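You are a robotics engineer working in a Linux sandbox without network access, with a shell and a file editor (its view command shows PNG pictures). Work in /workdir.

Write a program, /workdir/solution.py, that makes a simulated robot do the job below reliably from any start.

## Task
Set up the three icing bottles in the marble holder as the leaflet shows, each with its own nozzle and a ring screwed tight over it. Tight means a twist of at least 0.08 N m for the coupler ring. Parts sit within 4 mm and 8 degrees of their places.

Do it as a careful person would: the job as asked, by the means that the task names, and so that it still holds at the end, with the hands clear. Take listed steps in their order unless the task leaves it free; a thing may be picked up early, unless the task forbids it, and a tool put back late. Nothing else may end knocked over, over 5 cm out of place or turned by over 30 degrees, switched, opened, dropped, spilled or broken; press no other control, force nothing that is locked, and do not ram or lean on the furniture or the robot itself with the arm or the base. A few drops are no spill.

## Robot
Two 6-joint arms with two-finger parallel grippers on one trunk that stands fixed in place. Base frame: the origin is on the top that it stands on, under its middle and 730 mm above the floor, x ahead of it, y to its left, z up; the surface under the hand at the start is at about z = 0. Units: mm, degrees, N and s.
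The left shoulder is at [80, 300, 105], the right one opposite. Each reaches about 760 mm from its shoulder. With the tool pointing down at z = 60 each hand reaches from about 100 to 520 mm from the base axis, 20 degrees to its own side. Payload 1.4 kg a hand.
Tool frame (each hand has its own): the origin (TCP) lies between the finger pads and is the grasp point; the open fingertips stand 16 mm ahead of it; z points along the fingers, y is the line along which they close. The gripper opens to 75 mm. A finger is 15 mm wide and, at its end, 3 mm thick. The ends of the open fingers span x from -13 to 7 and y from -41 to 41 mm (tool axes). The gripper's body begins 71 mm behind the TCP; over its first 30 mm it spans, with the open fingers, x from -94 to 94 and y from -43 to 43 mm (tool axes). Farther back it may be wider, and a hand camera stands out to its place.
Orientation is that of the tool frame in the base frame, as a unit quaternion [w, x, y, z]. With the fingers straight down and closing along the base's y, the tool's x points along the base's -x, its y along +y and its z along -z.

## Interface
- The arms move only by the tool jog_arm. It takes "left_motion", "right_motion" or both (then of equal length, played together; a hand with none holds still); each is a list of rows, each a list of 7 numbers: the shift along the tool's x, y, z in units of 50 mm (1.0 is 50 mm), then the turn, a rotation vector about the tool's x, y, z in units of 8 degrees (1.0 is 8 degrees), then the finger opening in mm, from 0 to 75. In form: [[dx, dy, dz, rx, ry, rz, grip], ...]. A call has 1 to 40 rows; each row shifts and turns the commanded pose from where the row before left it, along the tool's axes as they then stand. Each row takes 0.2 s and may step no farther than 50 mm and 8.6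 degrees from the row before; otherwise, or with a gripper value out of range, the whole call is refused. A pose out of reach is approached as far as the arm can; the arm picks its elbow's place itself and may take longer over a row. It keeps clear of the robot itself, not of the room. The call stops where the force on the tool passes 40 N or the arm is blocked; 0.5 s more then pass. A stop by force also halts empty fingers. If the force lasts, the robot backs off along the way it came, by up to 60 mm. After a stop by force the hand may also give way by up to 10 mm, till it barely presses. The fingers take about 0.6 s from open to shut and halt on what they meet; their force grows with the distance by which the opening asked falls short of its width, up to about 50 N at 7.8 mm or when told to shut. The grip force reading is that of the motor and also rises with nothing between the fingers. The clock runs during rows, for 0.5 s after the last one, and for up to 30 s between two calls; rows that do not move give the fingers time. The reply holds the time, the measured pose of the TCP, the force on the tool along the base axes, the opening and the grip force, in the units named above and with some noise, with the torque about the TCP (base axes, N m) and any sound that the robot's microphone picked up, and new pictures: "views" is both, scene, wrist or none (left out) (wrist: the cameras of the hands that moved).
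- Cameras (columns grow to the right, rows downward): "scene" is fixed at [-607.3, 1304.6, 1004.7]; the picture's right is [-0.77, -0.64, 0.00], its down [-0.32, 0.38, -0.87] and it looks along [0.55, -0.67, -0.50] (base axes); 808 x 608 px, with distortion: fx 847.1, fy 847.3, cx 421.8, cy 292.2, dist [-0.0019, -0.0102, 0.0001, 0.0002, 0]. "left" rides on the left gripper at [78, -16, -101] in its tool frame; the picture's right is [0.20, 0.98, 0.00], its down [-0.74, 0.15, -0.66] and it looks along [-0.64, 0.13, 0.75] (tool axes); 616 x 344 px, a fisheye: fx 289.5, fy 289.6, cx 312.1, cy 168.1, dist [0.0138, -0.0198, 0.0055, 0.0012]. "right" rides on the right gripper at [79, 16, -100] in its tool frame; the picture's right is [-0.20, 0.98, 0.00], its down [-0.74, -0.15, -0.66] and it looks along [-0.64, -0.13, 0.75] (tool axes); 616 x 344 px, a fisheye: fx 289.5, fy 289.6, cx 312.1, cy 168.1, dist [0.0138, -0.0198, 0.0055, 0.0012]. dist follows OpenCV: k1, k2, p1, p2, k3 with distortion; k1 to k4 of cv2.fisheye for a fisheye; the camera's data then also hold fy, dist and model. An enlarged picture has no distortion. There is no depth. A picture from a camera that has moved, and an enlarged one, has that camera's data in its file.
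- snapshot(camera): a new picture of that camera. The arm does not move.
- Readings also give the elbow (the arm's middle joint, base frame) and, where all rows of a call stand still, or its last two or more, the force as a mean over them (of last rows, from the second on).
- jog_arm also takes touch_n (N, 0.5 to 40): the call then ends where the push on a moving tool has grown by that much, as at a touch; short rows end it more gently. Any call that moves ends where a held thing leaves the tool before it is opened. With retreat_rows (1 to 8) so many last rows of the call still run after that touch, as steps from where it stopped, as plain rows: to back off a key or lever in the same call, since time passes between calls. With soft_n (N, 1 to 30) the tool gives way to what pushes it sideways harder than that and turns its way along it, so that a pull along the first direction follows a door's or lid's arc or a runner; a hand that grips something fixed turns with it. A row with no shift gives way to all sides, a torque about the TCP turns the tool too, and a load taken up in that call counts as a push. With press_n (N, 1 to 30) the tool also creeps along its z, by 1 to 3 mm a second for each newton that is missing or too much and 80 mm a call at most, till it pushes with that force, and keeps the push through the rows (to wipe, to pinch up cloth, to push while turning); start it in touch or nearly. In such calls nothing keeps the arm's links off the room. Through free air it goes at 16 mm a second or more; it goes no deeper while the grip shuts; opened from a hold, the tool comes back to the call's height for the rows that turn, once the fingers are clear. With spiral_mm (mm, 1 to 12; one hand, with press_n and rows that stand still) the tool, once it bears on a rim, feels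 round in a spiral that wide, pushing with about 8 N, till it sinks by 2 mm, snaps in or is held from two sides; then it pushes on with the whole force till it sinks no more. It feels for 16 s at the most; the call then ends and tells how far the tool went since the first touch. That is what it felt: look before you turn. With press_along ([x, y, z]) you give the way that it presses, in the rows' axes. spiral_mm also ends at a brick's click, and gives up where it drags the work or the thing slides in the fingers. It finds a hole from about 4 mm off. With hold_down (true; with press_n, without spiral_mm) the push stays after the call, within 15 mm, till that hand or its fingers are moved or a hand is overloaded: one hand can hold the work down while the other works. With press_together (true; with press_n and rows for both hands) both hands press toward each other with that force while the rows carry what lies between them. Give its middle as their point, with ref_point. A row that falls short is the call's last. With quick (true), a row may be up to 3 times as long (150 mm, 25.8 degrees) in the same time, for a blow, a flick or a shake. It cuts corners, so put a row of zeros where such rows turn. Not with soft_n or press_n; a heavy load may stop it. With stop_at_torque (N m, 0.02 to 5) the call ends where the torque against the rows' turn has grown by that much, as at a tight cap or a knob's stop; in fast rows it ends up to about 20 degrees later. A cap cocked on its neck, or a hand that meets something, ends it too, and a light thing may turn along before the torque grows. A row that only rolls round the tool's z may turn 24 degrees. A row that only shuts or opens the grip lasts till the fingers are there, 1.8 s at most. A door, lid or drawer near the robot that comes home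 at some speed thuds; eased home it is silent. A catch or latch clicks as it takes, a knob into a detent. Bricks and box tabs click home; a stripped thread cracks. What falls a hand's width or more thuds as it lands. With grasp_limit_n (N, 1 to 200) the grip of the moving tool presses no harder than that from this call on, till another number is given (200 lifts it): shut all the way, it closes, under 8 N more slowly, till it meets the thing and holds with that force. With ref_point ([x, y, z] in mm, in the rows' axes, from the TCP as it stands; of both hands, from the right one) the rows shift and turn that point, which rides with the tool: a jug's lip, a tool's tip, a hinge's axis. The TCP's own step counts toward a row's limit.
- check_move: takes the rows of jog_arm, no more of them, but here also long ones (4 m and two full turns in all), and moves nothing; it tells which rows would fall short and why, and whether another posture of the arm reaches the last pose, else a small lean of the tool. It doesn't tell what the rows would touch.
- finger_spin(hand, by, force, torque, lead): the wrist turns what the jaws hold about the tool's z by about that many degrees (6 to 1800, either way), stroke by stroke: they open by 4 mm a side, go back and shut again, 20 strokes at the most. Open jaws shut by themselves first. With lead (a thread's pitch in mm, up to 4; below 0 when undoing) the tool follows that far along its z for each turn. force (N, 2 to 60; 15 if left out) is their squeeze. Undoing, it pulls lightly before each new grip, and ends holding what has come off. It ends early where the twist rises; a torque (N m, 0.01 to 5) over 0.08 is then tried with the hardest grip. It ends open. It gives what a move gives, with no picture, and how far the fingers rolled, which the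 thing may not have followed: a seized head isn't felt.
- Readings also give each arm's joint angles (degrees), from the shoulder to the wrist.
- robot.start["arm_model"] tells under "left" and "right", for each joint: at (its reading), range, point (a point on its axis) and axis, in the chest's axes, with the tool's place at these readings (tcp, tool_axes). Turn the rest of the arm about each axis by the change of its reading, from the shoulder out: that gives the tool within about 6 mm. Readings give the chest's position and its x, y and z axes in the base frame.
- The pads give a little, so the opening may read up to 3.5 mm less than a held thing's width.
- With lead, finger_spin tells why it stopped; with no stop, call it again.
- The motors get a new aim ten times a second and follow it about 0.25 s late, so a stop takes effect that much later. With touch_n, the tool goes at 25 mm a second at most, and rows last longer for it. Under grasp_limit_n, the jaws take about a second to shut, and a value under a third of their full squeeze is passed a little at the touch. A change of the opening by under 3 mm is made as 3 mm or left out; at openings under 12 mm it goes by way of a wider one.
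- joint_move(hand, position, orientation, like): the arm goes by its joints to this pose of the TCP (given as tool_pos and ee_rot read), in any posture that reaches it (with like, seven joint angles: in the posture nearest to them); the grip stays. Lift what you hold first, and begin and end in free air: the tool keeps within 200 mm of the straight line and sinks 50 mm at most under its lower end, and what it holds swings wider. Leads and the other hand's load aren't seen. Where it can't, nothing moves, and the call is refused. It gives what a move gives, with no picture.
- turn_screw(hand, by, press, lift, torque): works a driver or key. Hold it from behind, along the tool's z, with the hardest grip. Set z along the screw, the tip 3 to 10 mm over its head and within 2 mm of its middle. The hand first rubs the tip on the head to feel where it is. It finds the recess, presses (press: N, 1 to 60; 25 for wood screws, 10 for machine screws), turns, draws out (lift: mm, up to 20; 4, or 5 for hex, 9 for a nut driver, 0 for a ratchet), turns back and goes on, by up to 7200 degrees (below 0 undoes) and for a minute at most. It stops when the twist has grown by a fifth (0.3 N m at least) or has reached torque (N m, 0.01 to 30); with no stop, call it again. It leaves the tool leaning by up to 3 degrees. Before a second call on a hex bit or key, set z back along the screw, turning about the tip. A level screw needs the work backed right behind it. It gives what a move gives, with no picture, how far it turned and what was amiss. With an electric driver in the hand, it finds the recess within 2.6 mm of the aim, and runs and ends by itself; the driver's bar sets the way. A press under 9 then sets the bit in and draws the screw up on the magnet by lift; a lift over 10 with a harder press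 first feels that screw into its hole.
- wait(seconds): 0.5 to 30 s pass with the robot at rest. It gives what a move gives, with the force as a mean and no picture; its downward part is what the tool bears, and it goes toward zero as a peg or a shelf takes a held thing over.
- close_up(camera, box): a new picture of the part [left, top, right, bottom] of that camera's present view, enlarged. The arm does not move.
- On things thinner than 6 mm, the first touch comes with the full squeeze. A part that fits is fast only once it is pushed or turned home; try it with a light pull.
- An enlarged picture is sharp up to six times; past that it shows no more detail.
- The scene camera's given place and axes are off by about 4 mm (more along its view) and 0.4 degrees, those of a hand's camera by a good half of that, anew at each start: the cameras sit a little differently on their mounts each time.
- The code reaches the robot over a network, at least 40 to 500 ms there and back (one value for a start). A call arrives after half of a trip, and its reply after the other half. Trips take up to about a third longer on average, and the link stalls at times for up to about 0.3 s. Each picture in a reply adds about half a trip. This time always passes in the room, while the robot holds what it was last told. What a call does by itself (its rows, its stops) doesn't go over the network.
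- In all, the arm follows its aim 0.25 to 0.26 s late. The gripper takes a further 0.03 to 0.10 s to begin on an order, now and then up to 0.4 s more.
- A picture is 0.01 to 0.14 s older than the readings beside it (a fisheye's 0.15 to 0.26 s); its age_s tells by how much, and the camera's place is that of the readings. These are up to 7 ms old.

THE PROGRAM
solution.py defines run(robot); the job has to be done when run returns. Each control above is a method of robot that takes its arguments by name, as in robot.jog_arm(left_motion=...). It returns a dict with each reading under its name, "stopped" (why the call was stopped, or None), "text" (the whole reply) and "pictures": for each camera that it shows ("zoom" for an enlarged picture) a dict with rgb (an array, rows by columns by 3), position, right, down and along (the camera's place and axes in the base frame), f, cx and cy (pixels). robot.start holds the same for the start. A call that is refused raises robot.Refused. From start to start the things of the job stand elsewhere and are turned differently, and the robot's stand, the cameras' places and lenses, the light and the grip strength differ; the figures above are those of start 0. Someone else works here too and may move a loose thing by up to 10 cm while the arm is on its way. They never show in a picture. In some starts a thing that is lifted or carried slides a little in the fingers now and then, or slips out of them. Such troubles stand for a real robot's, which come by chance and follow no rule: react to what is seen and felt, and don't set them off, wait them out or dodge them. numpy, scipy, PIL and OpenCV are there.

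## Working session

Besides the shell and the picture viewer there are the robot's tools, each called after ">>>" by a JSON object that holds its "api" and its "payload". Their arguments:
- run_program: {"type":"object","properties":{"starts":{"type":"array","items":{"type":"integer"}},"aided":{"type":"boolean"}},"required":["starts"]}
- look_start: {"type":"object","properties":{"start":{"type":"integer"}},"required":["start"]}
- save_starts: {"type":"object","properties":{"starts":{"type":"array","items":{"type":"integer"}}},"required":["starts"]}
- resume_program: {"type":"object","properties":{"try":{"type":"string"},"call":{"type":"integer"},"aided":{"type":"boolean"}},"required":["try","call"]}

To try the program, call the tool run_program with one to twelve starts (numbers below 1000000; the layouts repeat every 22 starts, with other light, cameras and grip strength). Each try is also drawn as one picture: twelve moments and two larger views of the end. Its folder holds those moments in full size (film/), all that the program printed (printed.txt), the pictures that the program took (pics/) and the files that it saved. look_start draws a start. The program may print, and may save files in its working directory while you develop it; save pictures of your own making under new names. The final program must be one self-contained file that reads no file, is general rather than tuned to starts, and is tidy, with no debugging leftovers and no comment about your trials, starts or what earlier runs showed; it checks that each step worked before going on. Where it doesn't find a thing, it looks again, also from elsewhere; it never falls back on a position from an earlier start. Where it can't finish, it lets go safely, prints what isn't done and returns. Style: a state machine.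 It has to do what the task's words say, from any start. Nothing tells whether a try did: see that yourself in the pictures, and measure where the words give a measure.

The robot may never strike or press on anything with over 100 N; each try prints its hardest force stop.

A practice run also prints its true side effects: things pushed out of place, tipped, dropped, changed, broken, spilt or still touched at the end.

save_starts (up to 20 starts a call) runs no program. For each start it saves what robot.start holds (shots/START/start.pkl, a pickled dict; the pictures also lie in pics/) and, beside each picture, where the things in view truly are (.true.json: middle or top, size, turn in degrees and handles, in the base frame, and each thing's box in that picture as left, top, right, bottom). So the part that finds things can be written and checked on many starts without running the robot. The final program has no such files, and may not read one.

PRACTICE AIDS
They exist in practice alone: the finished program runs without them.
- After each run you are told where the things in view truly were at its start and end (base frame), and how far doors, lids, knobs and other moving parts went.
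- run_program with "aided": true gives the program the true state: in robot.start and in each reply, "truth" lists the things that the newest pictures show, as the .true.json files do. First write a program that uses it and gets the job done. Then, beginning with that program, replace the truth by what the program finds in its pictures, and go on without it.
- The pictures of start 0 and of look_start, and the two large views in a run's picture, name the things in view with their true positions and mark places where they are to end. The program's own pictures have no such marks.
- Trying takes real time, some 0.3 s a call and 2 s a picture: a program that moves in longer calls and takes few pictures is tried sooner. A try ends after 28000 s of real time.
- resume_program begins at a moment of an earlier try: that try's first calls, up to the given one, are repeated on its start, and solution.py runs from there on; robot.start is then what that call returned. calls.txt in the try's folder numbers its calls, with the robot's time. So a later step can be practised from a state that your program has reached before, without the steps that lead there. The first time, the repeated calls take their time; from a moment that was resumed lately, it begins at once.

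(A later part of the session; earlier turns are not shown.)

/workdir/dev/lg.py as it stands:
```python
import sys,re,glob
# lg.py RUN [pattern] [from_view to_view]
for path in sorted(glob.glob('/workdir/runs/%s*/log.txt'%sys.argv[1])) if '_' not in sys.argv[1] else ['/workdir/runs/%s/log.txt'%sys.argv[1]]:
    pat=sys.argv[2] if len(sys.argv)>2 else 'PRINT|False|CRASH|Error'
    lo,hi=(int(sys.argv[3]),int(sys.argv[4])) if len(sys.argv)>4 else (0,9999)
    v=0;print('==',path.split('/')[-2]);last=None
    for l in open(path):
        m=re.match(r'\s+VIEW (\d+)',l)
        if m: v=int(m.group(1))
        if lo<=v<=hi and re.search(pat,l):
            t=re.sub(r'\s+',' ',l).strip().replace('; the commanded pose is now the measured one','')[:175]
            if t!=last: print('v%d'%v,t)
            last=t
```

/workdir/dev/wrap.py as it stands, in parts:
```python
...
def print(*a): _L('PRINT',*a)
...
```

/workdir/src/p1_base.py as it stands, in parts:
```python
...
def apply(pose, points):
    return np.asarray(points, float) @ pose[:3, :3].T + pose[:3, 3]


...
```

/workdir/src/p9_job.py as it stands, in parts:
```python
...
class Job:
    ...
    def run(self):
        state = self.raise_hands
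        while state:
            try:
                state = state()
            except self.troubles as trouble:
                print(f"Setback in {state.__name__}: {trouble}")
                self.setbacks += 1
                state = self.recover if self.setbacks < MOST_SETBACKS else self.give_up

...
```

>>> {"api": "run_program", "payload": {"starts": [8,16,17,18,19,20,11,44], "aided": true}}

```text
start 8: the program ran to its end; ended at 1033 s after 479 calls; force stops 0; side effects: none; picture: runs/020_start8/film.png
truly, at the start (base frame, mm): marble bottle holder middle [496.0, 223.0, 19.0], turned -164.0 degrees; pink icing bottle middle [418.0, 522.0, 56.0], turned 54.0 degrees; silver star nozzle middle [474.0, -76.0, 21.0], turned -23.0 degrees; yellow icing bottle middle [622.0, 481.0, 56.0], turned -36.0 degrees; black round nozzle middle [509.0, -261.0, 21.0], turned 47.0 degrees; green icing bottle middle [292.0, 386.0, 56.0], turned -152.0 degrees; gold fluted nozzle middle [375.0, -182.0, 21.0], turned -150.0 degrees; coupler ring middle [371.0, 86.0, 9.0], turned 132.0 degrees; coupler ring middle [485.0, 98.0, 9.0], turned 39.0 degrees; coupler ring middle [448.0, -140.0, 9.0], turned 43.0 degrees
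truly, at the end (base frame, mm): marble bottle holder middle [496.0, 223.0, 19.0], turned -164.0 degrees; pink icing bottle middle [583.0, 245.0, 66.0], turned 13.0 degrees; silver star nozzle middle [584.0, 244.0, 133.0], turned 24.0 degrees; yellow icing bottle middle [497.0, 219.0, 66.0], turned -77.0 degrees; black round nozzle middle [497.0, 219.0, 133.0], turned 139.0 degrees; green icing bottle middle [411.0, 194.0, 66.0], turned -167.0 degrees; gold fluted nozzle middle [410.0, 195.0, 133.0], turned -106.0 degrees; coupler ring middle [497.0, 219.0, 109.0], turned 162.0 degrees; coupler ring middle [583.0, 245.0, 109.0], turned 58.0 degrees; coupler ring middle [411.0, 194.0, 109.0], turned 72.0 degrees
tight 3 setbacks 0

start 16: the program ran to its end; ended at 806 s after 382 calls; force stops 0; side effects: none; picture: runs/020_start16/film.png
truly, at the start (base frame, mm): marble bottle holder middle [396.0, 218.0, 19.0], turned 178.0 degrees; pink icing bottle middle [330.0, 338.0, 56.0], turned -50.0 degrees; silver star nozzle middle [197.0, -131.0, 21.0], turned -175.0 degrees; yellow icing bottle middle [418.0, 330.0, 56.0], turned 169.0 degrees; black round nozzle middle [398.0, -230.0, 21.0], turned 91.0 degrees; green icing bottle middle [515.0, 398.0, 56.0], turned 68.0 degrees; gold fluted nozzle middle [494.0, 58.0, 21.0], turned -90.0 degrees; coupler ring middle [363.0, 69.0, 9.0], turned -176.0 degrees; coupler ring middle [222.0, -8.0, 9.0], turned 96.0 degrees; coupler ring middle [285.0, 48.0, 9.0], turned -27.0 degrees; leaflet middle [696.0, 208.0, 133.0], turned -91.0 degrees
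truly, at the end (base frame, mm): marble bottle holder middle [396.0, 218.0, 19.0], turned 178.0 degrees; pink icing bottle middle [486.0, 210.0, 66.0], turned -95.0 degrees; silver star nozzle middle [486.0, 211.0, 133.0], turned -112.0 degrees; yellow icing bottle middle [396.0, 214.0, 66.0], turned 175.0 degrees; black round nozzle middle [396.0, 213.0, 133.0], turned 125.0 degrees; green icing bottle middle [306.0, 217.0, 66.0], turned 85.0 degrees; gold fluted nozzle middle [307.0, 217.0, 133.0], turned -81.0 degrees; coupler ring middle [486.0, 210.0, 109.0], turned -157.0 degrees; coupler ring middle [306.0, 217.0, 109.0], turned 145.0 degrees; coupler ring middle [396.0, 214.0, 109.0], turned -6.0 degrees
tight 3 setbacks 0

start 17: the program ran to its end; ended at 864 s after 383 calls; force stops 0; side effects: none; picture: runs/020_start17/film.png
truly, at the start (base frame, mm): marble bottle holder middle [357.0, 174.0, 19.0], turned -6.0 degrees; pink icing bottle middle [519.0, 267.0, 56.0], turned 6.0 degrees; silver star nozzle middle [272.0, -49.0, 21.0], turned 100.0 degrees; yellow icing bottle middle [670.0, 201.0, 56.0], turned -107.0 degrees; black round nozzle middle [21.0, -117.0, 21.0], turned -48.0 degrees; green icing bottle middle [653.0, 419.0, 56.0], turned -132.0 degrees; gold fluted nozzle middle [171.0, -93.0, 21.0], turned -10.0 degrees; coupler ring middle [213.0, -343.0, 9.0], turned 106.0 degrees; coupler ring middle [334.0, -85.0, 9.0], turned 152.0 degrees; coupler ring middle [154.0, -191.0, 9.0], turned -108.0 degrees; leaflet middle [583.0, -97.0, 133.0], turned -132.0 degrees
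truly, at the end (base frame, mm): marble bottle holder middle [357.0, 174.0, 19.0], turned -6.0 degrees; pink icing bottle middle [268.0, 188.0, 66.0], turned -9.0 degrees; silver star nozzle middle [267.0, 188.0, 133.0], turned 134.0 degrees; yellow icing bottle middle [357.0, 178.0, 66.0], turned -99.0 degrees; black round nozzle middle [358.0, 178.0, 133.0], turned 58.0 degrees; green icing bottle middle [446.0, 168.0, 66.0], turned 170.0 degrees; gold fluted nozzle middle [446.0, 168.0, 133.0], turned 35.0 degrees; coupler ring middle [268.0, 188.0, 109.0], turned -132.0 degrees; coupler ring middle [446.0, 168.0, 109.0], turned -175.0 degrees; coupler ring middle [357.0, 178.0, 109.0], turned -70.0 degrees
tight 3 setbacks 0

start 18: the program ran to its end; ended at 884 s after 393 calls; force stops 0; side effects: none; picture: runs/020_start18/film.png
truly, at the start (base frame, mm): marble bottle holder middle [377.0, 233.0, 19.0], turned -98.0 degrees; pink icing bottle middle [263.0, 477.0, 56.0], turned 165.0 degrees; silver star nozzle middle [441.0, -236.0, 21.0], turned 164.0 degrees; yellow icing bottle middle [507.0, 515.0, 56.0], turned 135.0 degrees; black round nozzle middle [400.0, 41.0, 21.0], turned 11.0 degrees; green icing bottle middle [488.0, 189.0, 56.0], turned -163.0 degrees; gold fluted nozzle middle [526.0, -170.0, 21.0], turned -151.0 degrees; coupler ring middle [357.0, -49.0, 9.0], turned -170.0 degrees; coupler ring middle [533.0, 43.0, 9.0], turned 118.0 degrees; leaflet middle [708.0, 315.0, 133.0], turned -95.0 degrees
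truly, at the end (base frame, mm): marble bottle holder middle [377.0, 233.0, 19.0], turned -98.0 degrees; pink icing bottle middle [394.0, 322.0, 66.0], turned 79.0 degrees; silver star nozzle middle [394.0, 322.0, 133.0], turned -131.0 degrees; yellow icing bottle middle [381.0, 233.0, 66.0], turned 79.0 degrees; black round nozzle middle [381.0, 233.0, 133.0], turned 48.0 degrees; green icing bottle middle [369.0, 144.0, 66.0], turned 169.0 degrees; gold fluted nozzle middle [369.0, 144.0, 133.0], turned -120.0 degrees; coupler ring middle [394.0, 322.0, 109.0], turned 80.0 degrees; coupler ring middle [369.0, 144.0, 109.0], turned -147.0 degrees; coupler ring middle [381.0, 233.0, 109.0], turned 139.0 degrees
tight 3 setbacks 0

start 19: the program ran to its end; ended at 1628 s after 724 calls; force stops 0; side effects: none; picture: runs/020_start19/film.png
truly, at the start (base frame, mm): marble bottle holder middle [513.0, 95.0, 19.0], turned 45.0 degrees; pink icing bottle middle [489.0, 358.0, 56.0], turned -101.0 degrees; silver star nozzle middle [289.0, -114.0, 21.0], turned -80.0 degrees; yellow icing bottle middle [535.0, 258.0, 56.0], turned -5.0 degrees; black round nozzle middle [379.0, 201.0, 21.0], turned 97.0 degrees; green icing bottle middle [784.0, 366.0, 56.0], turned -8.0 degrees; gold fluted nozzle middle [254.0, -178.0, 21.0], turned 99.0 degrees; coupler ring middle [239.0, -59.0, 9.0], turned -74.0 degrees; coupler ring middle [143.0, -140.0, 9.0], turned -8.0 degrees; coupler ring middle [232.0, 66.0, 9.0], turned -77.0 degrees; leaflet middle [610.0, -102.0, 133.0], turned -139.0 degrees
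truly, at the end (base frame, mm): marble bottle holder middle [512.0, 95.0, 19.0], turned 45.0 degrees; pink icing bottle middle [446.0, 34.0, 66.0], turned -138.0 degrees; silver star nozzle middle [446.0, 34.0, 133.0], turned -39.0 degrees; yellow icing bottle middle [510.0, 98.0, 66.0], turned 42.0 degrees; black round nozzle middle [510.0, 98.0, 133.0], turned -138.0 degrees; green icing bottle middle [573.0, 162.0, 66.0], turned -48.0 degrees; gold fluted nozzle middle [573.0, 162.0, 133.0], turned 148.0 degrees; coupler ring middle [573.0, 162.0, 109.0], turned -34.0 degrees; coupler ring middle [510.0, 98.0, 109.0], turned 41.0 degrees; coupler ring middle [446.0, 34.0, 109.0], turned -63.0 degrees
tight 3 setbacks 0

start 20: the program ran to its end; ended at 809 s after 362 calls; force stops 0; side effects: none; picture: runs/020_start20/film.png
truly, at the start (base frame, mm): marble bottle holder middle [327.0, 210.0, 19.0], turned -60.0 degrees; pink icing bottle middle [479.0, 433.0, 56.0], turned 22.0 degrees; silver star nozzle middle [404.0, -227.0, 21.0], turned -40.0 degrees; yellow icing bottle middle [408.0, 577.0, 56.0], turned -72.0 degrees; black round nozzle middle [397.0, 34.0, 21.0], turned 91.0 degrees; green icing bottle middle [384.0, 655.0, 56.0], turned -95.0 degrees; gold fluted nozzle middle [512.0, -174.0, 21.0], turned 128.0 degrees; coupler ring middle [440.0, -54.0, 9.0], turned 126.0 degrees; coupler ring middle [521.0, -18.0, 9.0], turned -21.0 degrees; coupler ring middle [260.0, 1.0, 9.0], turned 112.0 degrees
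truly, at the end (base frame, mm): marble bottle holder middle [327.0, 210.0, 19.0], turned -60.0 degrees; pink icing bottle middle [286.0, 289.0, 66.0], turned 27.0 degrees; silver star nozzle middle [286.0, 290.0, 133.0], turned 22.0 degrees; yellow icing bottle middle [331.0, 212.0, 66.0], turned -153.0 degrees; black round nozzle middle [330.0, 211.0, 133.0], turned 110.0 degrees; green icing bottle middle [376.0, 134.0, 66.0], turned 117.0 degrees; gold fluted nozzle middle [375.0, 133.0, 133.0], turned 171.0 degrees; coupler ring middle [331.0, 212.0, 109.0], turned 146.0 degrees; coupler ring middle [286.0, 289.0, 109.0], turned 11.0 degrees; coupler ring middle [376.0, 134.0, 109.0], turned 132.0 degrees
tight 3 setbacks 0

start 11: the program ran to its end; ended at 822 s after 339 calls; force stops 0; side effects: none; picture: runs/020_start11/film.png
truly, at the start (base frame, mm): marble bottle holder middle [376.0, 125.0, 19.0], turned -135.0 degrees; pink icing bottle middle [446.0, 329.0, 56.0], turned 51.0 degrees; silver star nozzle middle [326.0, -128.0, 21.0], turned -128.0 degrees; yellow icing bottle middle [533.0, 138.0, 56.0], turned -112.0 degrees; black round nozzle middle [194.0, -37.0, 21.0], turned -13.0 degrees; green icing bottle middle [500.0, 44.0, 56.0], turned 29.0 degrees; gold fluted nozzle middle [113.0, -115.0, 21.0], turned -28.0 degrees; coupler ring middle [320.0, 218.0, 9.0], turned 180.0 degrees; coupler ring middle [378.0, -14.0, 9.0], turned 133.0 degrees; coupler ring middle [438.0, -44.0, 9.0], turned 41.0 degrees; leaflet middle [614.0, -159.0, 133.0], turned -142.0 degrees
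truly, at the end (base frame, mm): marble bottle holder middle [376.0, 125.0, 19.0], turned -135.0 degrees; pink icing bottle middle [442.0, 185.0, 66.0], turned 42.0 degrees; silver star nozzle middle [442.0, 186.0, 133.0], turned -91.0 degrees; yellow icing bottle middle [378.0, 122.0, 66.0], turned -138.0 degrees; black round nozzle middle [378.0, 122.0, 133.0], turned 27.0 degrees; green icing bottle middle [315.0, 58.0, 66.0], turned 42.0 degrees; gold fluted nozzle middle [315.0, 58.0, 133.0], turned 14.0 degrees; coupler ring middle [442.0, 185.0, 109.0], turned 163.0 degrees; coupler ring middle [378.0, 122.0, 109.0], turned 132.0 degrees; coupler ring middle [315.0, 58.0, 109.0], turned 11.0 degrees
tight 3 setbacks 0

start 44: the program ran to its end; ended at 942 s after 400 calls; force stops 0; side effects: none; picture: runs/020_start44/film.png
truly, at the start (base frame, mm): marble bottle holder middle [402.0, 199.0, 19.0], turned 83.0 degrees; pink icing bottle middle [437.0, 427.0, 56.0], turned 89.0 degrees; silver star nozzle middle [179.0, 89.0, 21.0], turned -159.0 degrees; yellow icing bottle middle [308.0, 479.0, 56.0], turned 177.0 degrees; black round nozzle middle [360.0, -147.0, 21.0], turned 172.0 degrees; green icing bottle middle [519.0, 168.0, 56.0], turned -110.0 degrees; gold fluted nozzle middle [352.0, -212.0, 21.0], turned -168.0 degrees; coupler ring middle [537.0, 255.0, 9.0], turned 123.0 degrees; coupler ring middle [593.0, -68.0, 9.0], turned 19.0 degrees; coupler ring middle [312.0, -2.0, 9.0], turned -138.0 degrees; leaflet middle [737.0, 292.0, 133.0], turned -89.0 degrees
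truly, at the end (base frame, mm): marble bottle holder middle [402.0, 199.0, 19.0], turned 83.0 degrees; pink icing bottle middle [387.0, 110.0, 66.0], turned 79.0 degrees; silver star nozzle middle [386.0, 110.0, 133.0], turned -128.0 degrees; yellow icing bottle middle [398.0, 199.0, 66.0], turned 169.0 degrees; black round nozzle middle [398.0, 199.0, 133.0], turned -152.0 degrees; green icing bottle middle [409.0, 288.0, 66.0], turned -101.0 degrees; gold fluted nozzle middle [409.0, 289.0, 133.0], turned -127.0 degrees; coupler ring middle [398.0, 199.0, 109.0], turned 51.0 degrees; coupler ring middle [409.0, 288.0, 109.0], turned 50.0 degrees; coupler ring middle [387.0, 110.0, 109.0], turned -116.0 degrees
tight 3 setbacks 0
```

```bash
cd /workdir/dev; python lg.py 020 'PRINT|CRASH|Error' | sed 's/PRINT //;s/Setback in //;s/arm was stopped: stopped in//' | awk '/turned/{printf "%d ",$3;next}{print}' | cut -c1-130; tail -22 ../runs/020_start11/calls.txt | cut -c1-110; grep -n "STATE" ../runs/020_start11/log.txt | tail -5
```

```text
== 020_start11
735 731 728 == 020_start16
733 v73 approach: the ring is not where it was
729 731 == 020_start17
726 730 725 == 020_start18
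v59 grasp: the left  row 6 (left hand): the held thing left the tool
731 730 731 == 020_start19
v27 carry: the left  row 7 (left hand): the held thing left the tool
v38 carry: the left  row 15 (left hand): the held thing left the tool
v64 carry: the left  row 10 (left hand): the held thing left the tool
v72 carry: the holder is not where it was
v85 search: the right  row 24 (right hand): the held thing left the tool
v95 carry: the holder is not where it was
v114 insert: the black nozzle does not go down
v116 carry: the holder is not where it was
v128 insert: the black nozzle does not go down
v130 carry: the holder is not where it was
v150 approach: the ring is not where it was
731 726 726 == 020_start20
729 731 731 == 020_start44
730 740 727 == 020_start8
v75 approach: the black nozzle is not where it was
740 725 735 
318 760.5 s jog_arm
319 762.3 s jog_arm
320 767.5 s jog_arm
321 770.4 s jog_arm
322 776.4 s jog_arm
323 778.2 s jog_arm
324 783.4 s jog_arm
325 786.0 s jog_arm
326 789.8 s jog_arm
327 792.2 s jog_arm
328 794.1 s jog_arm
329 797.1 s jog_arm
330 799.7 s jog_arm
331 801.0 s jog_arm
332 803.4 s jog_arm
333 805.2 s jog_arm
334 808.9 s jog_arm
335 810.7 s jog_arm
336 811.7 s jog_arm
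337 816.3 s jog_arm
338 817.3 s jog_arm
339 821.6 s jog_arm
681:STATE engage call 297 cpu 31 
698:STATE tighten call 303 cpu 33 
737:STATE choose call 336 cpu 33 
738:STATE inspect call 336 cpu 33 
752:STATE finish call 338 cpu 34 
```

```bash
cd /workdir; sed -n '718,734p' runs/020_start11/log.txt | cut -c1-150; cat > solution.py <<'E'
import numpy as np
from scipy.spatial.transform import Rotation as R
def run(robot):
    r=robot.start;h=min(('left','right'),key=lambda h:r[h+'_tool_pos'][2])
    rot=lambda r:R.from_quat(np.roll(r[h+'_ee_rot'],-1))
    up=rot(r).inv().apply([0,0,1]);r0=rot(r)
    def go(deg,grip,n=1):
        return robot.jog_arm(**{h+'_motion':[[0,0,0,*(up*deg/8/n),grip]]*n+[[0,0,0,0,0,0,grip]]*3},ref_point=[-1,0,8],grasp_limit_n=30)
    for grip in (52,0):
        go(0,grip);go(0,grip);out=[]
        for k in range(24):
            r=go(1.5,grip);T=[r[h+'_wrist_torque'][2]]+[robot.wait(seconds=.5)[h+'_wrist_torque'][2] for _ in range(3)]
            out.append('%.0f:%.2f'%(np.degrees((rot(r)*r0.inv()).as_rotvec()[2]),np.mean(T)))
        print(grip,r[h+'_finger_gap'],' '.join(out))
        if grip: go(-36,grip,6)
E
```

```text
   #323 778s l 4rows [311.6, 42.4, 127.8] F [1.2, 0.2, -0.9] Tz 0.02 gap 52.1 
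   #324 783s l 22rows [308.0, 39.0, 126.0] F [0.7, -0.8, 0.4] Tz 0.03 gap 52.1 
   #325 786s l 4rows [307.4, 39.0, 126.0] F [0.2, 0.2, -0.3] Tz -0.04 gap 36.3 
   #326 790s l 26rows [308.3, 41.0, 127.5] F [-0.3, 0.1, 0.1] Tz 0.04 gap 36.6 STOP stopped in row 10 (left hand): the torque grew by the amount asked
   #327 792s l 8rows [306.4, 39.9, 127.5] F [0.0, -0.8, 0.0] Tz 0.32 gap 36.6 
   #328 794s l 4rows [306.7, 40.3, 127.4] F [-0.5, 1.2, -0.6] Tz 0.04 gap 51.5 
   #329 797s l 11rows [305.9, 34.9, 127.7] F [0.0, -0.7, 0.9] Tz 0.01 gap 51.5 
   #330 800s l 4rows [304.6, 37.6, 127.0] F [-0.5, -0.9, 0.0] Tz -0.03 gap 36.6 
   #331 801s l 26rows [303.1, 38.9, 126.8] F [-1.1, 1.8, -0.8] Tz 0.01 gap 35.6 STOP stopped in row 3 (left hand): the torque grew by the amount asked
   #332 803s l 8rows [302.5, 38.1, 127.2] F [-1.2, -0.1, 0.0] Tz 0.15 gap 35.6 
   #333 805s l 4rows [302.8, 38.5, 127.2] F [-1.1, 0.1, -0.7] Tz 0.02 gap 51.5 
   #334 809s l 14rows [307.6, 41.8, 128.7] F [-0.7, 1.2, -0.3] Tz -0.01 gap 51.5 
   #335 811s l 5rows [301.4, 47.0, 162.6] F [-0.7, 0.3, 0.5] Tz -0.01 gap 51.5 
   #336 812s l 1rows [301.4, 47.0, 162.6] F [-0.3, 1.3, -1.2] Tz -0.01 gap 51.5 
  VIEW 72 call 336 left
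    OBS holder T True m0.89 s0.44 p0.84 z1.0 d277 [-17.1   7.2   0.2] y1 lean 0/0
    OBS green bottle P True m0.95 s0.32 p1.00 z1.2 d249 [-14.8   6.8   0.3] y4 lean 0/0
```

>>> {"api": "resume_program", "payload": {"try": "020_start11", "call": 333}}

```text
start 11: the program ran to its end; ended at 1080 s after 197 calls; force stops 0; side effects: ib ring3 is still touched; picture: runs/021_start11/film.png
truly, at the start (base frame, mm): marble bottle holder middle [376.0, 125.0, 19.0], turned -135.0 degrees; pink icing bottle middle [446.0, 329.0, 56.0], turned 51.0 degrees; silver star nozzle middle [326.0, -128.0, 21.0], turned -128.0 degrees; yellow icing bottle middle [533.0, 138.0, 56.0], turned -112.0 degrees; black round nozzle middle [194.0, -37.0, 21.0], turned -13.0 degrees; green icing bottle middle [500.0, 44.0, 56.0], turned 29.0 degrees; gold fluted nozzle middle [113.0, -115.0, 21.0], turned -28.0 degrees; coupler ring middle [320.0, 218.0, 9.0], turned 180.0 degrees; coupler ring middle [378.0, -14.0, 9.0], turned 133.0 degrees; coupler ring middle [438.0, -44.0, 9.0], turned 41.0 degrees; leaflet middle [614.0, -159.0, 133.0], turned -142.0 degrees
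truly, at the end (base frame, mm): marble bottle holder middle [376.0, 125.0, 19.0], turned -135.0 degrees; pink icing bottle middle [442.0, 186.0, 66.0], turned 42.0 degrees; silver star nozzle middle [442.0, 186.0, 133.0], turned -91.0 degrees; yellow icing bottle middle [378.0, 122.0, 66.0], turned -138.0 degrees; black round nozzle middle [378.0, 122.0, 133.0], turned 27.0 degrees; green icing bottle middle [315.0, 57.0, 67.0], turned 47.0 degrees; gold fluted nozzle middle [314.0, 55.0, 134.0], turned 20.0 degrees; coupler ring middle [442.0, 186.0, 109.0], turned 163.0 degrees; coupler ring middle [378.0, 122.0, 109.0], turned 132.0 degrees; coupler ring middle [314.0, 55.0, 111.0], turned 48.0 degrees; leaflet middle [614.0, -159.0, 133.0], turned -142.0 degrees
52 51.5 1:-0.01 2:-0.02 4:-0.02 5:0.00 6:-0.01 8:-0.01 10:-0.01 11:-0.01 13:-0.01 14:-0.01 16:-0.00 17:-0.01 19:-0.02 20:-0.00 22:-0.01 23:0.00 25:-0.02 26:-0.02 28:-0.01 29:0.01 31:-0.01 32:-0.03 34:0.01 35:0.00
0 35.6 0:-0.02 2:-0.03 3:-0.02 4:-0.08 6:-0.10 8:-0.13 9:-0.12 10:-0.11 12:-0.12 14:-0.11 15:-0.11 17:-0.14 18:-0.10 19:-0.09 21:-0.11 23:-0.09 24:-0.07 26:-0.07 27:-0.06 29:-0.04 30:-0.06 32:-0.03 34:-0.03 35:-0.03
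```

```bash
cd /workdir; cat > solution.py <<'E'
import numpy as np
from scipy.spatial.transform import Rotation as R
def run(robot):
    r=robot.start;h=min(('left','right'),key=lambda h:r[h+'_tool_pos'][2])
    rot=lambda r:R.from_quat(np.roll(r[h+'_ee_rot'],-1))
    up=rot(r).inv().apply([0,0,1]);r0=rot(r)
    def go(deg,grip,n=1):
        return robot.jog_arm(**{h+'_motion':[[0,0,0,*(up*deg/8/n),grip]]*n+[[0,0,0,0,0,0,grip]]*3},ref_point=[-1,0,8],grasp_limit_n=30)
    go(0,0);go(0,0)
    for step,n in ((2,26),(-2,45),(2,40)):
        out=[]
        for k in range(n):
            r=go(step,0);T=[r[h+'_wrist_torque'][2]]+[robot.wait(seconds=.5)[h+'_wrist_torque'][2] for _ in range(2)]
            out.append('%.0f:%.2f'%(np.degrees((rot(r)*r0.inv()).as_rotvec()[2]),np.mean(T)))
            if 'crack' in r['text']: out.append('CRACK')
            if np.mean(T)>.45: break
        print(step,r[h+'_finger_gap'],' '.join(out))
    print([k for k in r if not k.startswith(('left','right'))])
E
```

```text
(no output)
```

>>> {"api": "resume_program", "payload": {"try": "020_start11", "call": 333}}

```text
start 11: the program ran to its end; ended at 1206 s after 284 calls; force stops 0; side effects: ib ring3 is still touched; picture: runs/022_start11/film.png
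truly, at the start (base frame, mm): marble bottle holder middle [376.0, 125.0, 19.0], turned -135.0 degrees; pink icing bottle middle [446.0, 329.0, 56.0], turned 51.0 degrees; silver star nozzle middle [326.0, -128.0, 21.0], turned -128.0 degrees; yellow icing bottle middle [533.0, 138.0, 56.0], turned -112.0 degrees; black round nozzle middle [194.0, -37.0, 21.0], turned -13.0 degrees; green icing bottle middle [500.0, 44.0, 56.0], turned 29.0 degrees; gold fluted nozzle middle [113.0, -115.0, 21.0], turned -28.0 degrees; coupler ring middle [320.0, 218.0, 9.0], turned 180.0 degrees; coupler ring middle [378.0, -14.0, 9.0], turned 133.0 degrees; coupler ring middle [438.0, -44.0, 9.0], turned 41.0 degrees; leaflet middle [614.0, -159.0, 133.0], turned -142.0 degrees
truly, at the end (base frame, mm): marble bottle holder middle [376.0, 125.0, 19.0], turned -135.0 degrees; pink icing bottle middle [443.0, 186.0, 66.0], turned 42.0 degrees; silver star nozzle middle [443.0, 186.0, 133.0], turned -91.0 degrees; yellow icing bottle middle [379.0, 122.0, 66.0], turned -138.0 degrees; green icing bottle middle [316.0, 58.0, 67.0], turned 45.0 degrees; gold fluted nozzle middle [316.0, 56.0, 134.0], turned 18.0 degrees; coupler ring middle [443.0, 186.0, 109.0], turned 163.0 degrees; coupler ring middle [379.0, 122.0, 109.0], turned 132.0 degrees; coupler ring middle [316.0, 57.0, 110.0], turned 69.0 degrees; leaflet middle [614.0, -159.0, 133.0], turned -142.0 degrees
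2 35.3 1:-0.01 3:-0.03 5:-0.04 7:-0.09 8:-0.18 10:-0.17 12:-0.17 14:-0.16 16:-0.12 18:-0.10 21:-0.11 23:-0.10 25:-0.11 27:-0.07 29:-0.07 31:-0.02 33:-0.05 35:-0.01 37:-0.01 39:-0.02 41:-0.01 43:-0.02 45:-0.03 47:-0.02 49:-0.03 51:-0.01
-2 35.3 50:-0.01 48:0.02 46:0.01 43:0.03 42:0.02 40:0.03 37:0.02 36:0.01 34:0.01 31:0.01 30:0.02 28:0.02 26:0.05 24:0.03 22:0.03 20:0.06 18:0.03 16:0.06 14:0.06 13:0.07 10:0.09 8:0.11 7:0.15 5:0.18 3:0.16 1:0.13 -0:0.38 -1:0.58
2 35.3 -1:0.41 -0:0.06 1:0.00 3:-0.02 5:-0.01 7:-0.11 8:-0.15 10:-0.13 12:-0.12 14:-0.14 16:-0.12 18:-0.13 20:-0.10 23:-0.10 25:-0.07 27:-0.07 29:-0.03 31:-0.05 33:-0.03 35:-0.03 37:-0.03 39:-0.03 41:-0.02 43:-0.03 45:-0.02 47:-0.03 49:-0.02 51:-0.02 53:-0.02 55:-0.02 56:-0.03 56:-0.02 56:-0.04 57:-0.01 57:-0.02 57:0.00 57:-0.02 57:-0.01 58:0.01 58:-0.02
['stopped', 'text', 'clock', 'chest position', 'chest axes', 'pictures']
```

```bash
cd /workdir && ls && cat build.sh && wc -l src/* && ./build.sh && wc -l solution.py
```

```text
__pycache__
build.sh
dev
out
pics
runs
shots
solution.py
src
start0
#!/bin/sh
cd /workdir
if [ "$1" = final ]; then cat src/p*.py > solution.py; else cat src/p*.py dev/wrap.py > solution.py; fi
python -m py_compile solution.py
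   97 src/p1_base.py
  239 src/p2_shapes.py
  288 src/p3_vision.py
   99 src/p4_kinematics.py
   82 src/p5_belief.py
  143 src/p6_arm.py
  275 src/p7_planning.py
  308 src/p8_world.py
  455 src/p9_job.py
 1986 total
2054 solution.py
```

```bash
cd /workdir && cat src/p1_base.py src/p2_shapes.py
```

```text
"""Sets up three icing bottles in the marble holder, each with its nozzle and a tight ring.

The job is a state machine (class Job).  It rests on four layers:
  shapes    the parts and the gripper as convex solids, for seeing and for keeping clear
  vision    finds things by colour and measures them by fitting their outlines
  planning  inverse kinematics, clearance, paths, grasps and screwing strokes
  arms      motion with friction compensation, calibrated against the holder
Lengths are in mm and angles in radians, unless a name says degrees.  A pose is a 4 x 4
matrix in the base frame; a part's origin is the middle of its underside.
"""
import itertools
from collections import Counter, deque
from contextlib import suppress
from dataclasses import dataclass, replace

import cv2
import numpy as np
from numpy.linalg import inv, norm
from scipy.spatial import ConvexHull, cKDTree
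from scipy.spatial.transform import Rotation

# What the leaflet shows: each bottle stands by the dot of its colour and has its own nozzle.
NOZZLE_FOR = {"pink": "silver", "yellow": "black", "green": "gold"}
POCKET_X = {"pink": -90.0, "yellow": 0.0, "green": 90.0}
POCKET_Y, POCKET_FLOOR, HOLDER_TOP = 4.0, 10.0, 38.0
SEAT_HEIGHT = {"bottle": 0.0, "nozzle": 102.0, "ring": 96.5}    # over the pocket's floor
THREAD_DEPTH, THREAD_TURNS = 6.5, 2                 # from where a ring is set on to where it is home

DEG = np.pi / 180
UP = np.array([0.0, 0.0, 1.0])


# ------------------------------------------------------------------------------ geometry

def turn(axis, angle):
    """Rotation matrices about the x, y or z axis (0, 1, 2)."""
    angle = np.asarray(angle, float)
    i, j = (axis + 1) % 3, (axis + 2) % 3
    rot = np.zeros(angle.shape + (3, 3))
    rot[..., axis, axis] = 1
    rot[..., i, i] = rot[..., j, j] = np.cos(angle)
    rot[..., j, i], rot[..., i, j] = np.sin(angle), -np.sin(angle)
    return rot


def frame(place=(0, 0, 0), rot=np.eye(3)):
    place = np.asarray(place, float)
    pose = np.zeros(np.broadcast_shapes(place.shape[:-1], rot.shape[:-2]) + (4, 4))
    pose[..., :3, :3], pose[..., :3, 3], pose[..., 3, 3] = rot, place, 1
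    return pose


def turned(axis, angle):
    return frame(rot=turn(axis, angle))


def apply(pose, points):
    return np.asarray(points, float) @ pose[:3, :3].T + pose[:3, 3]


def nudged(pose, step):
    """The pose shifted by step[:3] and turned about its origin by step[3:]."""
    return frame(pose[:3, 3] + step[:3], Rotation.from_rotvec(step[3:]).as_matrix() @ pose[:3, :3])


def offset(pose, other):
    """The step that takes the other pose to this one."""
    spin = Rotation.from_matrix(pose[:3, :3] @ other[:3, :3].T).as_rotvec()
    return np.r_[pose[:3, 3] - other[:3, 3], spin]


def unit(vectors):
    vectors = np.asarray(vectors, float)
    return vectors / (norm(vectors, axis=-1, keepdims=True) + 1e-12)


def heading(pose):
    return np.arctan2(pose[1, 0] - pose[0, 1], pose[0, 0] + pose[1, 1])


def lean(pose):
    return np.arccos(np.clip(pose[2, 2], -1, 1))


def centred(pose, point, place):
    """The pose shifted so that its point stands over the place, and raised by that place's height."""
    return frame(place - apply(pose, point) * (1, 1, 0)) @ pose


def doubt(mm, degrees, lever=np.zeros(3)):
    """Covariance of a pose that shifts, and turns about a point that lies a lever behind it."""
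    root = np.eye(6)
    root[:3, 3:] = np.cross(np.eye(3), lever).T
    root = root * np.r_[np.ones(3) * mm, np.ones(3) * degrees * DEG]
    return root @ root.T


# -------------------------------------------------------------------------------- shapes

# How each paint stands out from its surroundings, as a direction in log RGB.
CONTRAST = {name: unit(way) for name, way in {
    "pink": (1, -.7, -.3), "yellow": (.6, .3, -1), "green": (-.4, 1, -.7), "gold": (.4, .1, -1),
    "black": (-1, -1, -1), "white": (1, .6, .3), "marble": (1, .1, -.7), "silver": (0, 0, 0),
    "paper": (1, .6, .3),
}.items()}
NOZZLE_PROFILE = ((12.1, 1.2), (11.8, 12), (9, 27), (5.7, 42))      # radii and heights


def circle(radius, z, middle=(0, 0), count=24):
    angle = np.arange(count) * 2 * np.pi / count
    return np.c_[middle[0] + radius * np.cos(angle), middle[1] + radius * np.sin(angle),
                 np.full(count, float(z))]


def lathe(*profile):
    return np.vstack([circle(radius, z) for radius, z in profile])


def rounded_square(half, radius, z):
    arc = circle(radius, z, (half - radius, half - radius), 16)[:5]
    return np.vstack([arc @ turn(2, k * np.pi / 2).T for k in range(4)])


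def corners(xs, ys, zs):
    return np.array(list(itertools.product(xs, ys, zs)), float)


def edge_samples(start, end, outward, face, other_face, paint, spacing):
    """Points along an edge, each with its direction, outward side, two faces and contrast.

    The edge shows where just one of its faces is turned to the eye; a printed line has a
    zero vector for its second face."""
    count = max(1, round(norm(end - start) / spacing))
    return [(start + (end - start) * (k + .5) / count, unit(end - start), outward, face,
             other_face, CONTRAST[paint]) for k in range(count)]


def printed_circle(radius, z, paint, middle=(0, 0), face=UP):
    loop = circle(radius, z, middle)
    return [sample for a, b in zip(loop, np.roll(loop, -1, axis=0)) for sample in
            edge_samples(a, b, np.cross(b - a, UP), face, np.zeros(3), paint, 3)]


class Solid:
    """A convex body of one paint."""

    def __init__(self, points, paint):
        self.hull, self.paint = ConvexHull(points), paint
        self.points = self.hull.points[self.hull.vertices]
        self.planes = np.unique(self.hull.equations.round(5), axis=0)

    def edges(self, spacing):
        normals, samples = self.hull.equations[:, :3], []
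        for face, (simplex, others) in enumerate(zip(self.hull.simplices, self.hull.neighbors)):
            for k, other in enumerate(others):
                a, b = normals[face], normals[other]
                if other > face and a @ b < .99999:
                    start, end = self.hull.points[np.delete(simplex, k)]
                    samples += edge_samples(start, end, a + b, a, b, self.paint, spacing)
        return samples

    def hides(self, eye, points, margin):
        """Which points lie in or behind the solid, grown by the margin, as seen from the eye."""
        at_eye = self.planes[:, :3] @ eye + self.planes[:, 3] - margin
        rate = (points - eye) @ self.planes[:, :3].T + 1e-9
        crossing = -at_eye / rate
        enters = np.where(rate < 0, crossing, 0).max(axis=1, initial=0)
        leaves = np.where(rate > 0, crossing, 1).min(axis=1, initial=1)
        return enters < leaves


@dataclass
class Block:
    """A box with rounded upright edges, for clearance; its pose is its middle."""
    pose: np.ndarray
    half: np.ndarray
    rounding: float = 0.0

    @staticmethod
    def upright(half_x, half_y, low, high, rounding=0.0, at=(0, 0)):
        return Block(frame((*at, (low + high) / 2)),
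                     np.array([half_x, half_y, (high - low) / 2]), rounding)

    @staticmethod
    def post(radius, low, high, at=(0, 0)):
        return Block.upright(radius, radius, low, high, radius, at)

    def moved(self, pose):
        return Block(pose @ self.pose, self.half, self.rounding)

    def distance(self, points):
        beyond = np.abs((points - self.pose[:3, 3]) @ self.pose[:3, :3]) - self.half
        flat = beyond[..., :2] + self.rounding
        side = norm(np.maximum(flat, 0), axis=-1) + np.minimum(flat.max(-1), 0) - self.rounding
        outside = np.hypot(np.maximum(side, 0), np.maximum(beyond[..., 2], 0))
        return outside + np.minimum(np.maximum(side, beyond[..., 2]), 0)


class Shape:
    """A rigid thing: its solids and edges to see it by, and blocks to keep clear of."""

    def __init__(self, solids, lines=(), spacing=2.0, blocks=(), spots=()):
        self.solids, self.blocks, self.spots = solids, blocks, spots
        groups = [solid.edges(spacing) for solid in solids]
        for owner, samples in lines:
            groups[owner] += samples
        self.edges = np.array([sample for group in groups for sample in group])
        self.owner = np.repeat(np.arange(len(groups)), [len(group) for group in groups])
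        self.points = np.vstack([solid.points for solid in solids])
        self.middle = (self.points.min(0) + self.points.max(0)) / 2
        self.radius = norm(self.points - self.middle, axis=1).max()

    def outline(self, pose, eye):
        """The edge samples that show from the eye, in the shape's frame."""
        eye = apply(inv(pose), eye)
        sight = unit(eye - self.edges[:, 0])
        facing = np.einsum("nfk,nk->nf", self.edges[:, 3:5], sight) > 0
        shown = np.flatnonzero(facing[:, 0] != facing[:, 1])
        for index, solid in enumerate(self.solids):
            hidden = solid.hides(eye, self.edges[shown, 0], 0.2) & (self.owner[shown] != index)
            shown = shown[~hidden]
        return self.edges[shown]

    def hides(self, pose, eye, points, margin):
        hidden = np.zeros(len(points), bool)
        aside = norm(np.cross(apply(pose, self.middle) - eye, unit(points - eye)), axis=1)
        near = aside < self.radius + margin
        if near.any():
            back = inv(pose)
            for solid in self.solids:
                hidden[near] |= solid.hides(apply(back, eye), apply(back, points[near]), margin)
        return hidden


class MirrorNozzle(Shape):
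    """Lying down, it mirrors the table and hardly shows, but for the zone that mirrors the room."""

    def outline(self, pose, eye):
        edges = super().outline(pose, eye)
        if lean(pose) < 60 * DEG:
            return edges
        radii, heights = np.transpose(NOZZLE_PROFILE)
        levels, around = np.linspace(heights[0], heights[-1], 19), circle(1, 0, count=120)
        radii = np.interp(levels, heights, radii)
        points = radii[:, None, None] * around + levels[:, None, None] * UP
        normals = unit(around - np.gradient(radii, levels)[:, None, None] * UP)
        sight = unit(apply(inv(pose), eye) - points)
        facing = (sight * normals).sum(-1)
        lit = (facing > 0) & ((2 * facing[..., None] * normals - sight) @ pose[2, :3] > 0)
        sideways = np.broadcast_to(np.cross(UP, around), points.shape)
        lengthways, ends = np.cross(normals, sideways), np.zeros(lit.shape)
        ends[0, ::3], ends[-1, ::6] = -1, 1
        groups = [edges[edges[:, 5].any(1)]]
        for way in (1, -1):
            for border, along, outward in ((~np.roll(lit, -way, 1), lengthways, sideways),
                                           (ends == way, sideways, lengthways)):
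                samples = np.broadcast_arrays(points, along, way * outward, normals, normals, CONTRAST["white"])
                groups.append(np.stack(samples, 2)[lit & border])
        return np.vstack(groups)


def bottle_shape(paint):
    level = rounded_square(21, 8, 67)
    return Shape(
        [Solid(np.vstack([rounded_square(20.3, 7.5, 0), rounded_square(21, 8, 2), level]), paint),
         Solid(np.vstack([level, rounded_square(21, 8, 81), circle(12.6, 88.3)]), "white"),
         Solid(lathe((12.6, 88.3), (13.5, 93), (13.5, 102)), "white"),
         Solid(lathe((9.6, 102), (9.5, 108), (8.1, 112)), "white")],
        [(3, printed_circle(6.1, 112.3, paint))], 3,
        [Block.upright(21, 21, 0, 86, 8), Block.post(13.5, 86, 102), Block.post(10, 102, 112)])


def nozzle_shape(paint):
    return (MirrorNozzle if paint == "silver" else Shape)(
        [Solid(lathe(*NOZZLE_PROFILE), paint), Solid(lathe((13.4, 0), (13.4, 1.2)), paint)],
        [(1, printed_circle(11, 0, "black", face=-UP))] * (paint != "black"),
        blocks=[Block.post(13, 0, 16), Block.post(11, 16, 29), Block.post(8, 29, 42)])


def ring_shape():
    return Shape([Solid(lathe((18.7, 0), (18.7, 16), (17, 18)), "white")],
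                 [(0, printed_circle(12.5, 18, "black")),
                  (0, printed_circle(14.5, 0, "black", face=-UP))],
                 blocks=[Block.post(18.7, 0, 18)])


def holder_shape():
    lines, spots = [], []
    for paint, x in POCKET_X.items():
        spots.append((paint, np.array([x, -34, HOLDER_TOP])))
        lines += printed_circle(8.05, HOLDER_TOP, paint, (x, -34))
        for k in range(4):
            side = frame((x, POCKET_Y, HOLDER_TOP), turn(2, k * np.pi / 2))
            out, chamfer = side[:3, 0], unit(UP - side[:3, 0])
            rim = apply(side, corners([24.75], [-17, 17], [0]))
            throat = apply(side, corners([21.75], [-17, 17], [-3]))
            lines += edge_samples(*rim, out, UP, chamfer, "black", 5)
            lines += edge_samples(*throat, out, chamfer, np.zeros(3), "black", 5)
    return Shape([Solid(corners((-140, 140), (-46, 46), (0, HOLDER_TOP)), "marble")],
                 [(0, lines)], 5, [Block.upright(140, 46, 0, HOLDER_TOP)], spots)


def leaflet_shape():
    """The board on its stand; the printed bottles are its spots.  All behind it is kept out of."""
    board = frame((0, -96.5, 2), turn(0, 58 * DEG))
    spots = [(paint, apply(board, (x, y, 0))) for paint, x, y in (
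        ("pink", -40, 201), ("yellow", -2, 195), ("green", 33, 189),
        ("pink", -39, 72), ("yellow", -4, 65), ("green", 33, 60))]
    return Shape([Solid(apply(board, corners((-210, 210), (0, 303), (-2, 0))), "paper"),
                  Solid(corners((-210, 210), (-94, 96.5), (0, 2)), "marble")], (), 10,
                 [Block(board @ frame((0, 150, -60)), np.array([214, 158, 64])),
                  Block.upright(900, 100, 0, 900, at=(0, 230))], spots)


def finger_shape(side):
    """One finger in the tool frame, with its pad at y = 0."""
    tip = corners((6.7, -5.6), (.3, 3), [16])
    waist = corners((7, -27.8), (.6, 7.7), [-11.7])
    root = np.vstack([[(7, 25.3, -53.9)], corners([7], (4, 25.2), [-62]),
                      corners([-94], (9, 20), (-55, -70))])
    return Shape([Solid(np.vstack(points) * (1, side, 1), "black")
                  for points in ((tip, waist), (waist, root))])


BOTTLES = {paint: bottle_shape(paint) for paint in NOZZLE_FOR}
NOZZLES = {paint: nozzle_shape(paint) for paint in NOZZLE_FOR.values()}
RING, HOLDER, LEAFLET = ring_shape(), holder_shape(), leaflet_shape()
# The ways a part can rest on the table; the first is upright.
RESTS = {"bottle": [frame(), frame(21 * UP, turn(1, 90 * DEG))],
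         "nozzle": [frame(), frame(14 * UP, turn(1, 102 * DEG))],
         "ring": [frame(), frame(18.5 * UP, turn(1, 90 * DEG)), frame(18 * UP, turn(1, 180 * DEG))]}
FINGERS = {side: finger_shape(side) for side in (1, -1)}
OPEN_FINGERS = Shape([Solid(solid.points + (0, 37.5 * side, 0), "black")
                      for side, finger in FINGERS.items() for solid in finger.solids])
PALM = Shape([Solid(corners((-94, 8), (-70, 70), (-95, -61)), "black"),
              Solid(corners((-94, -50), (-45, 45), (-70, -47)), "black")], spacing=50)
```

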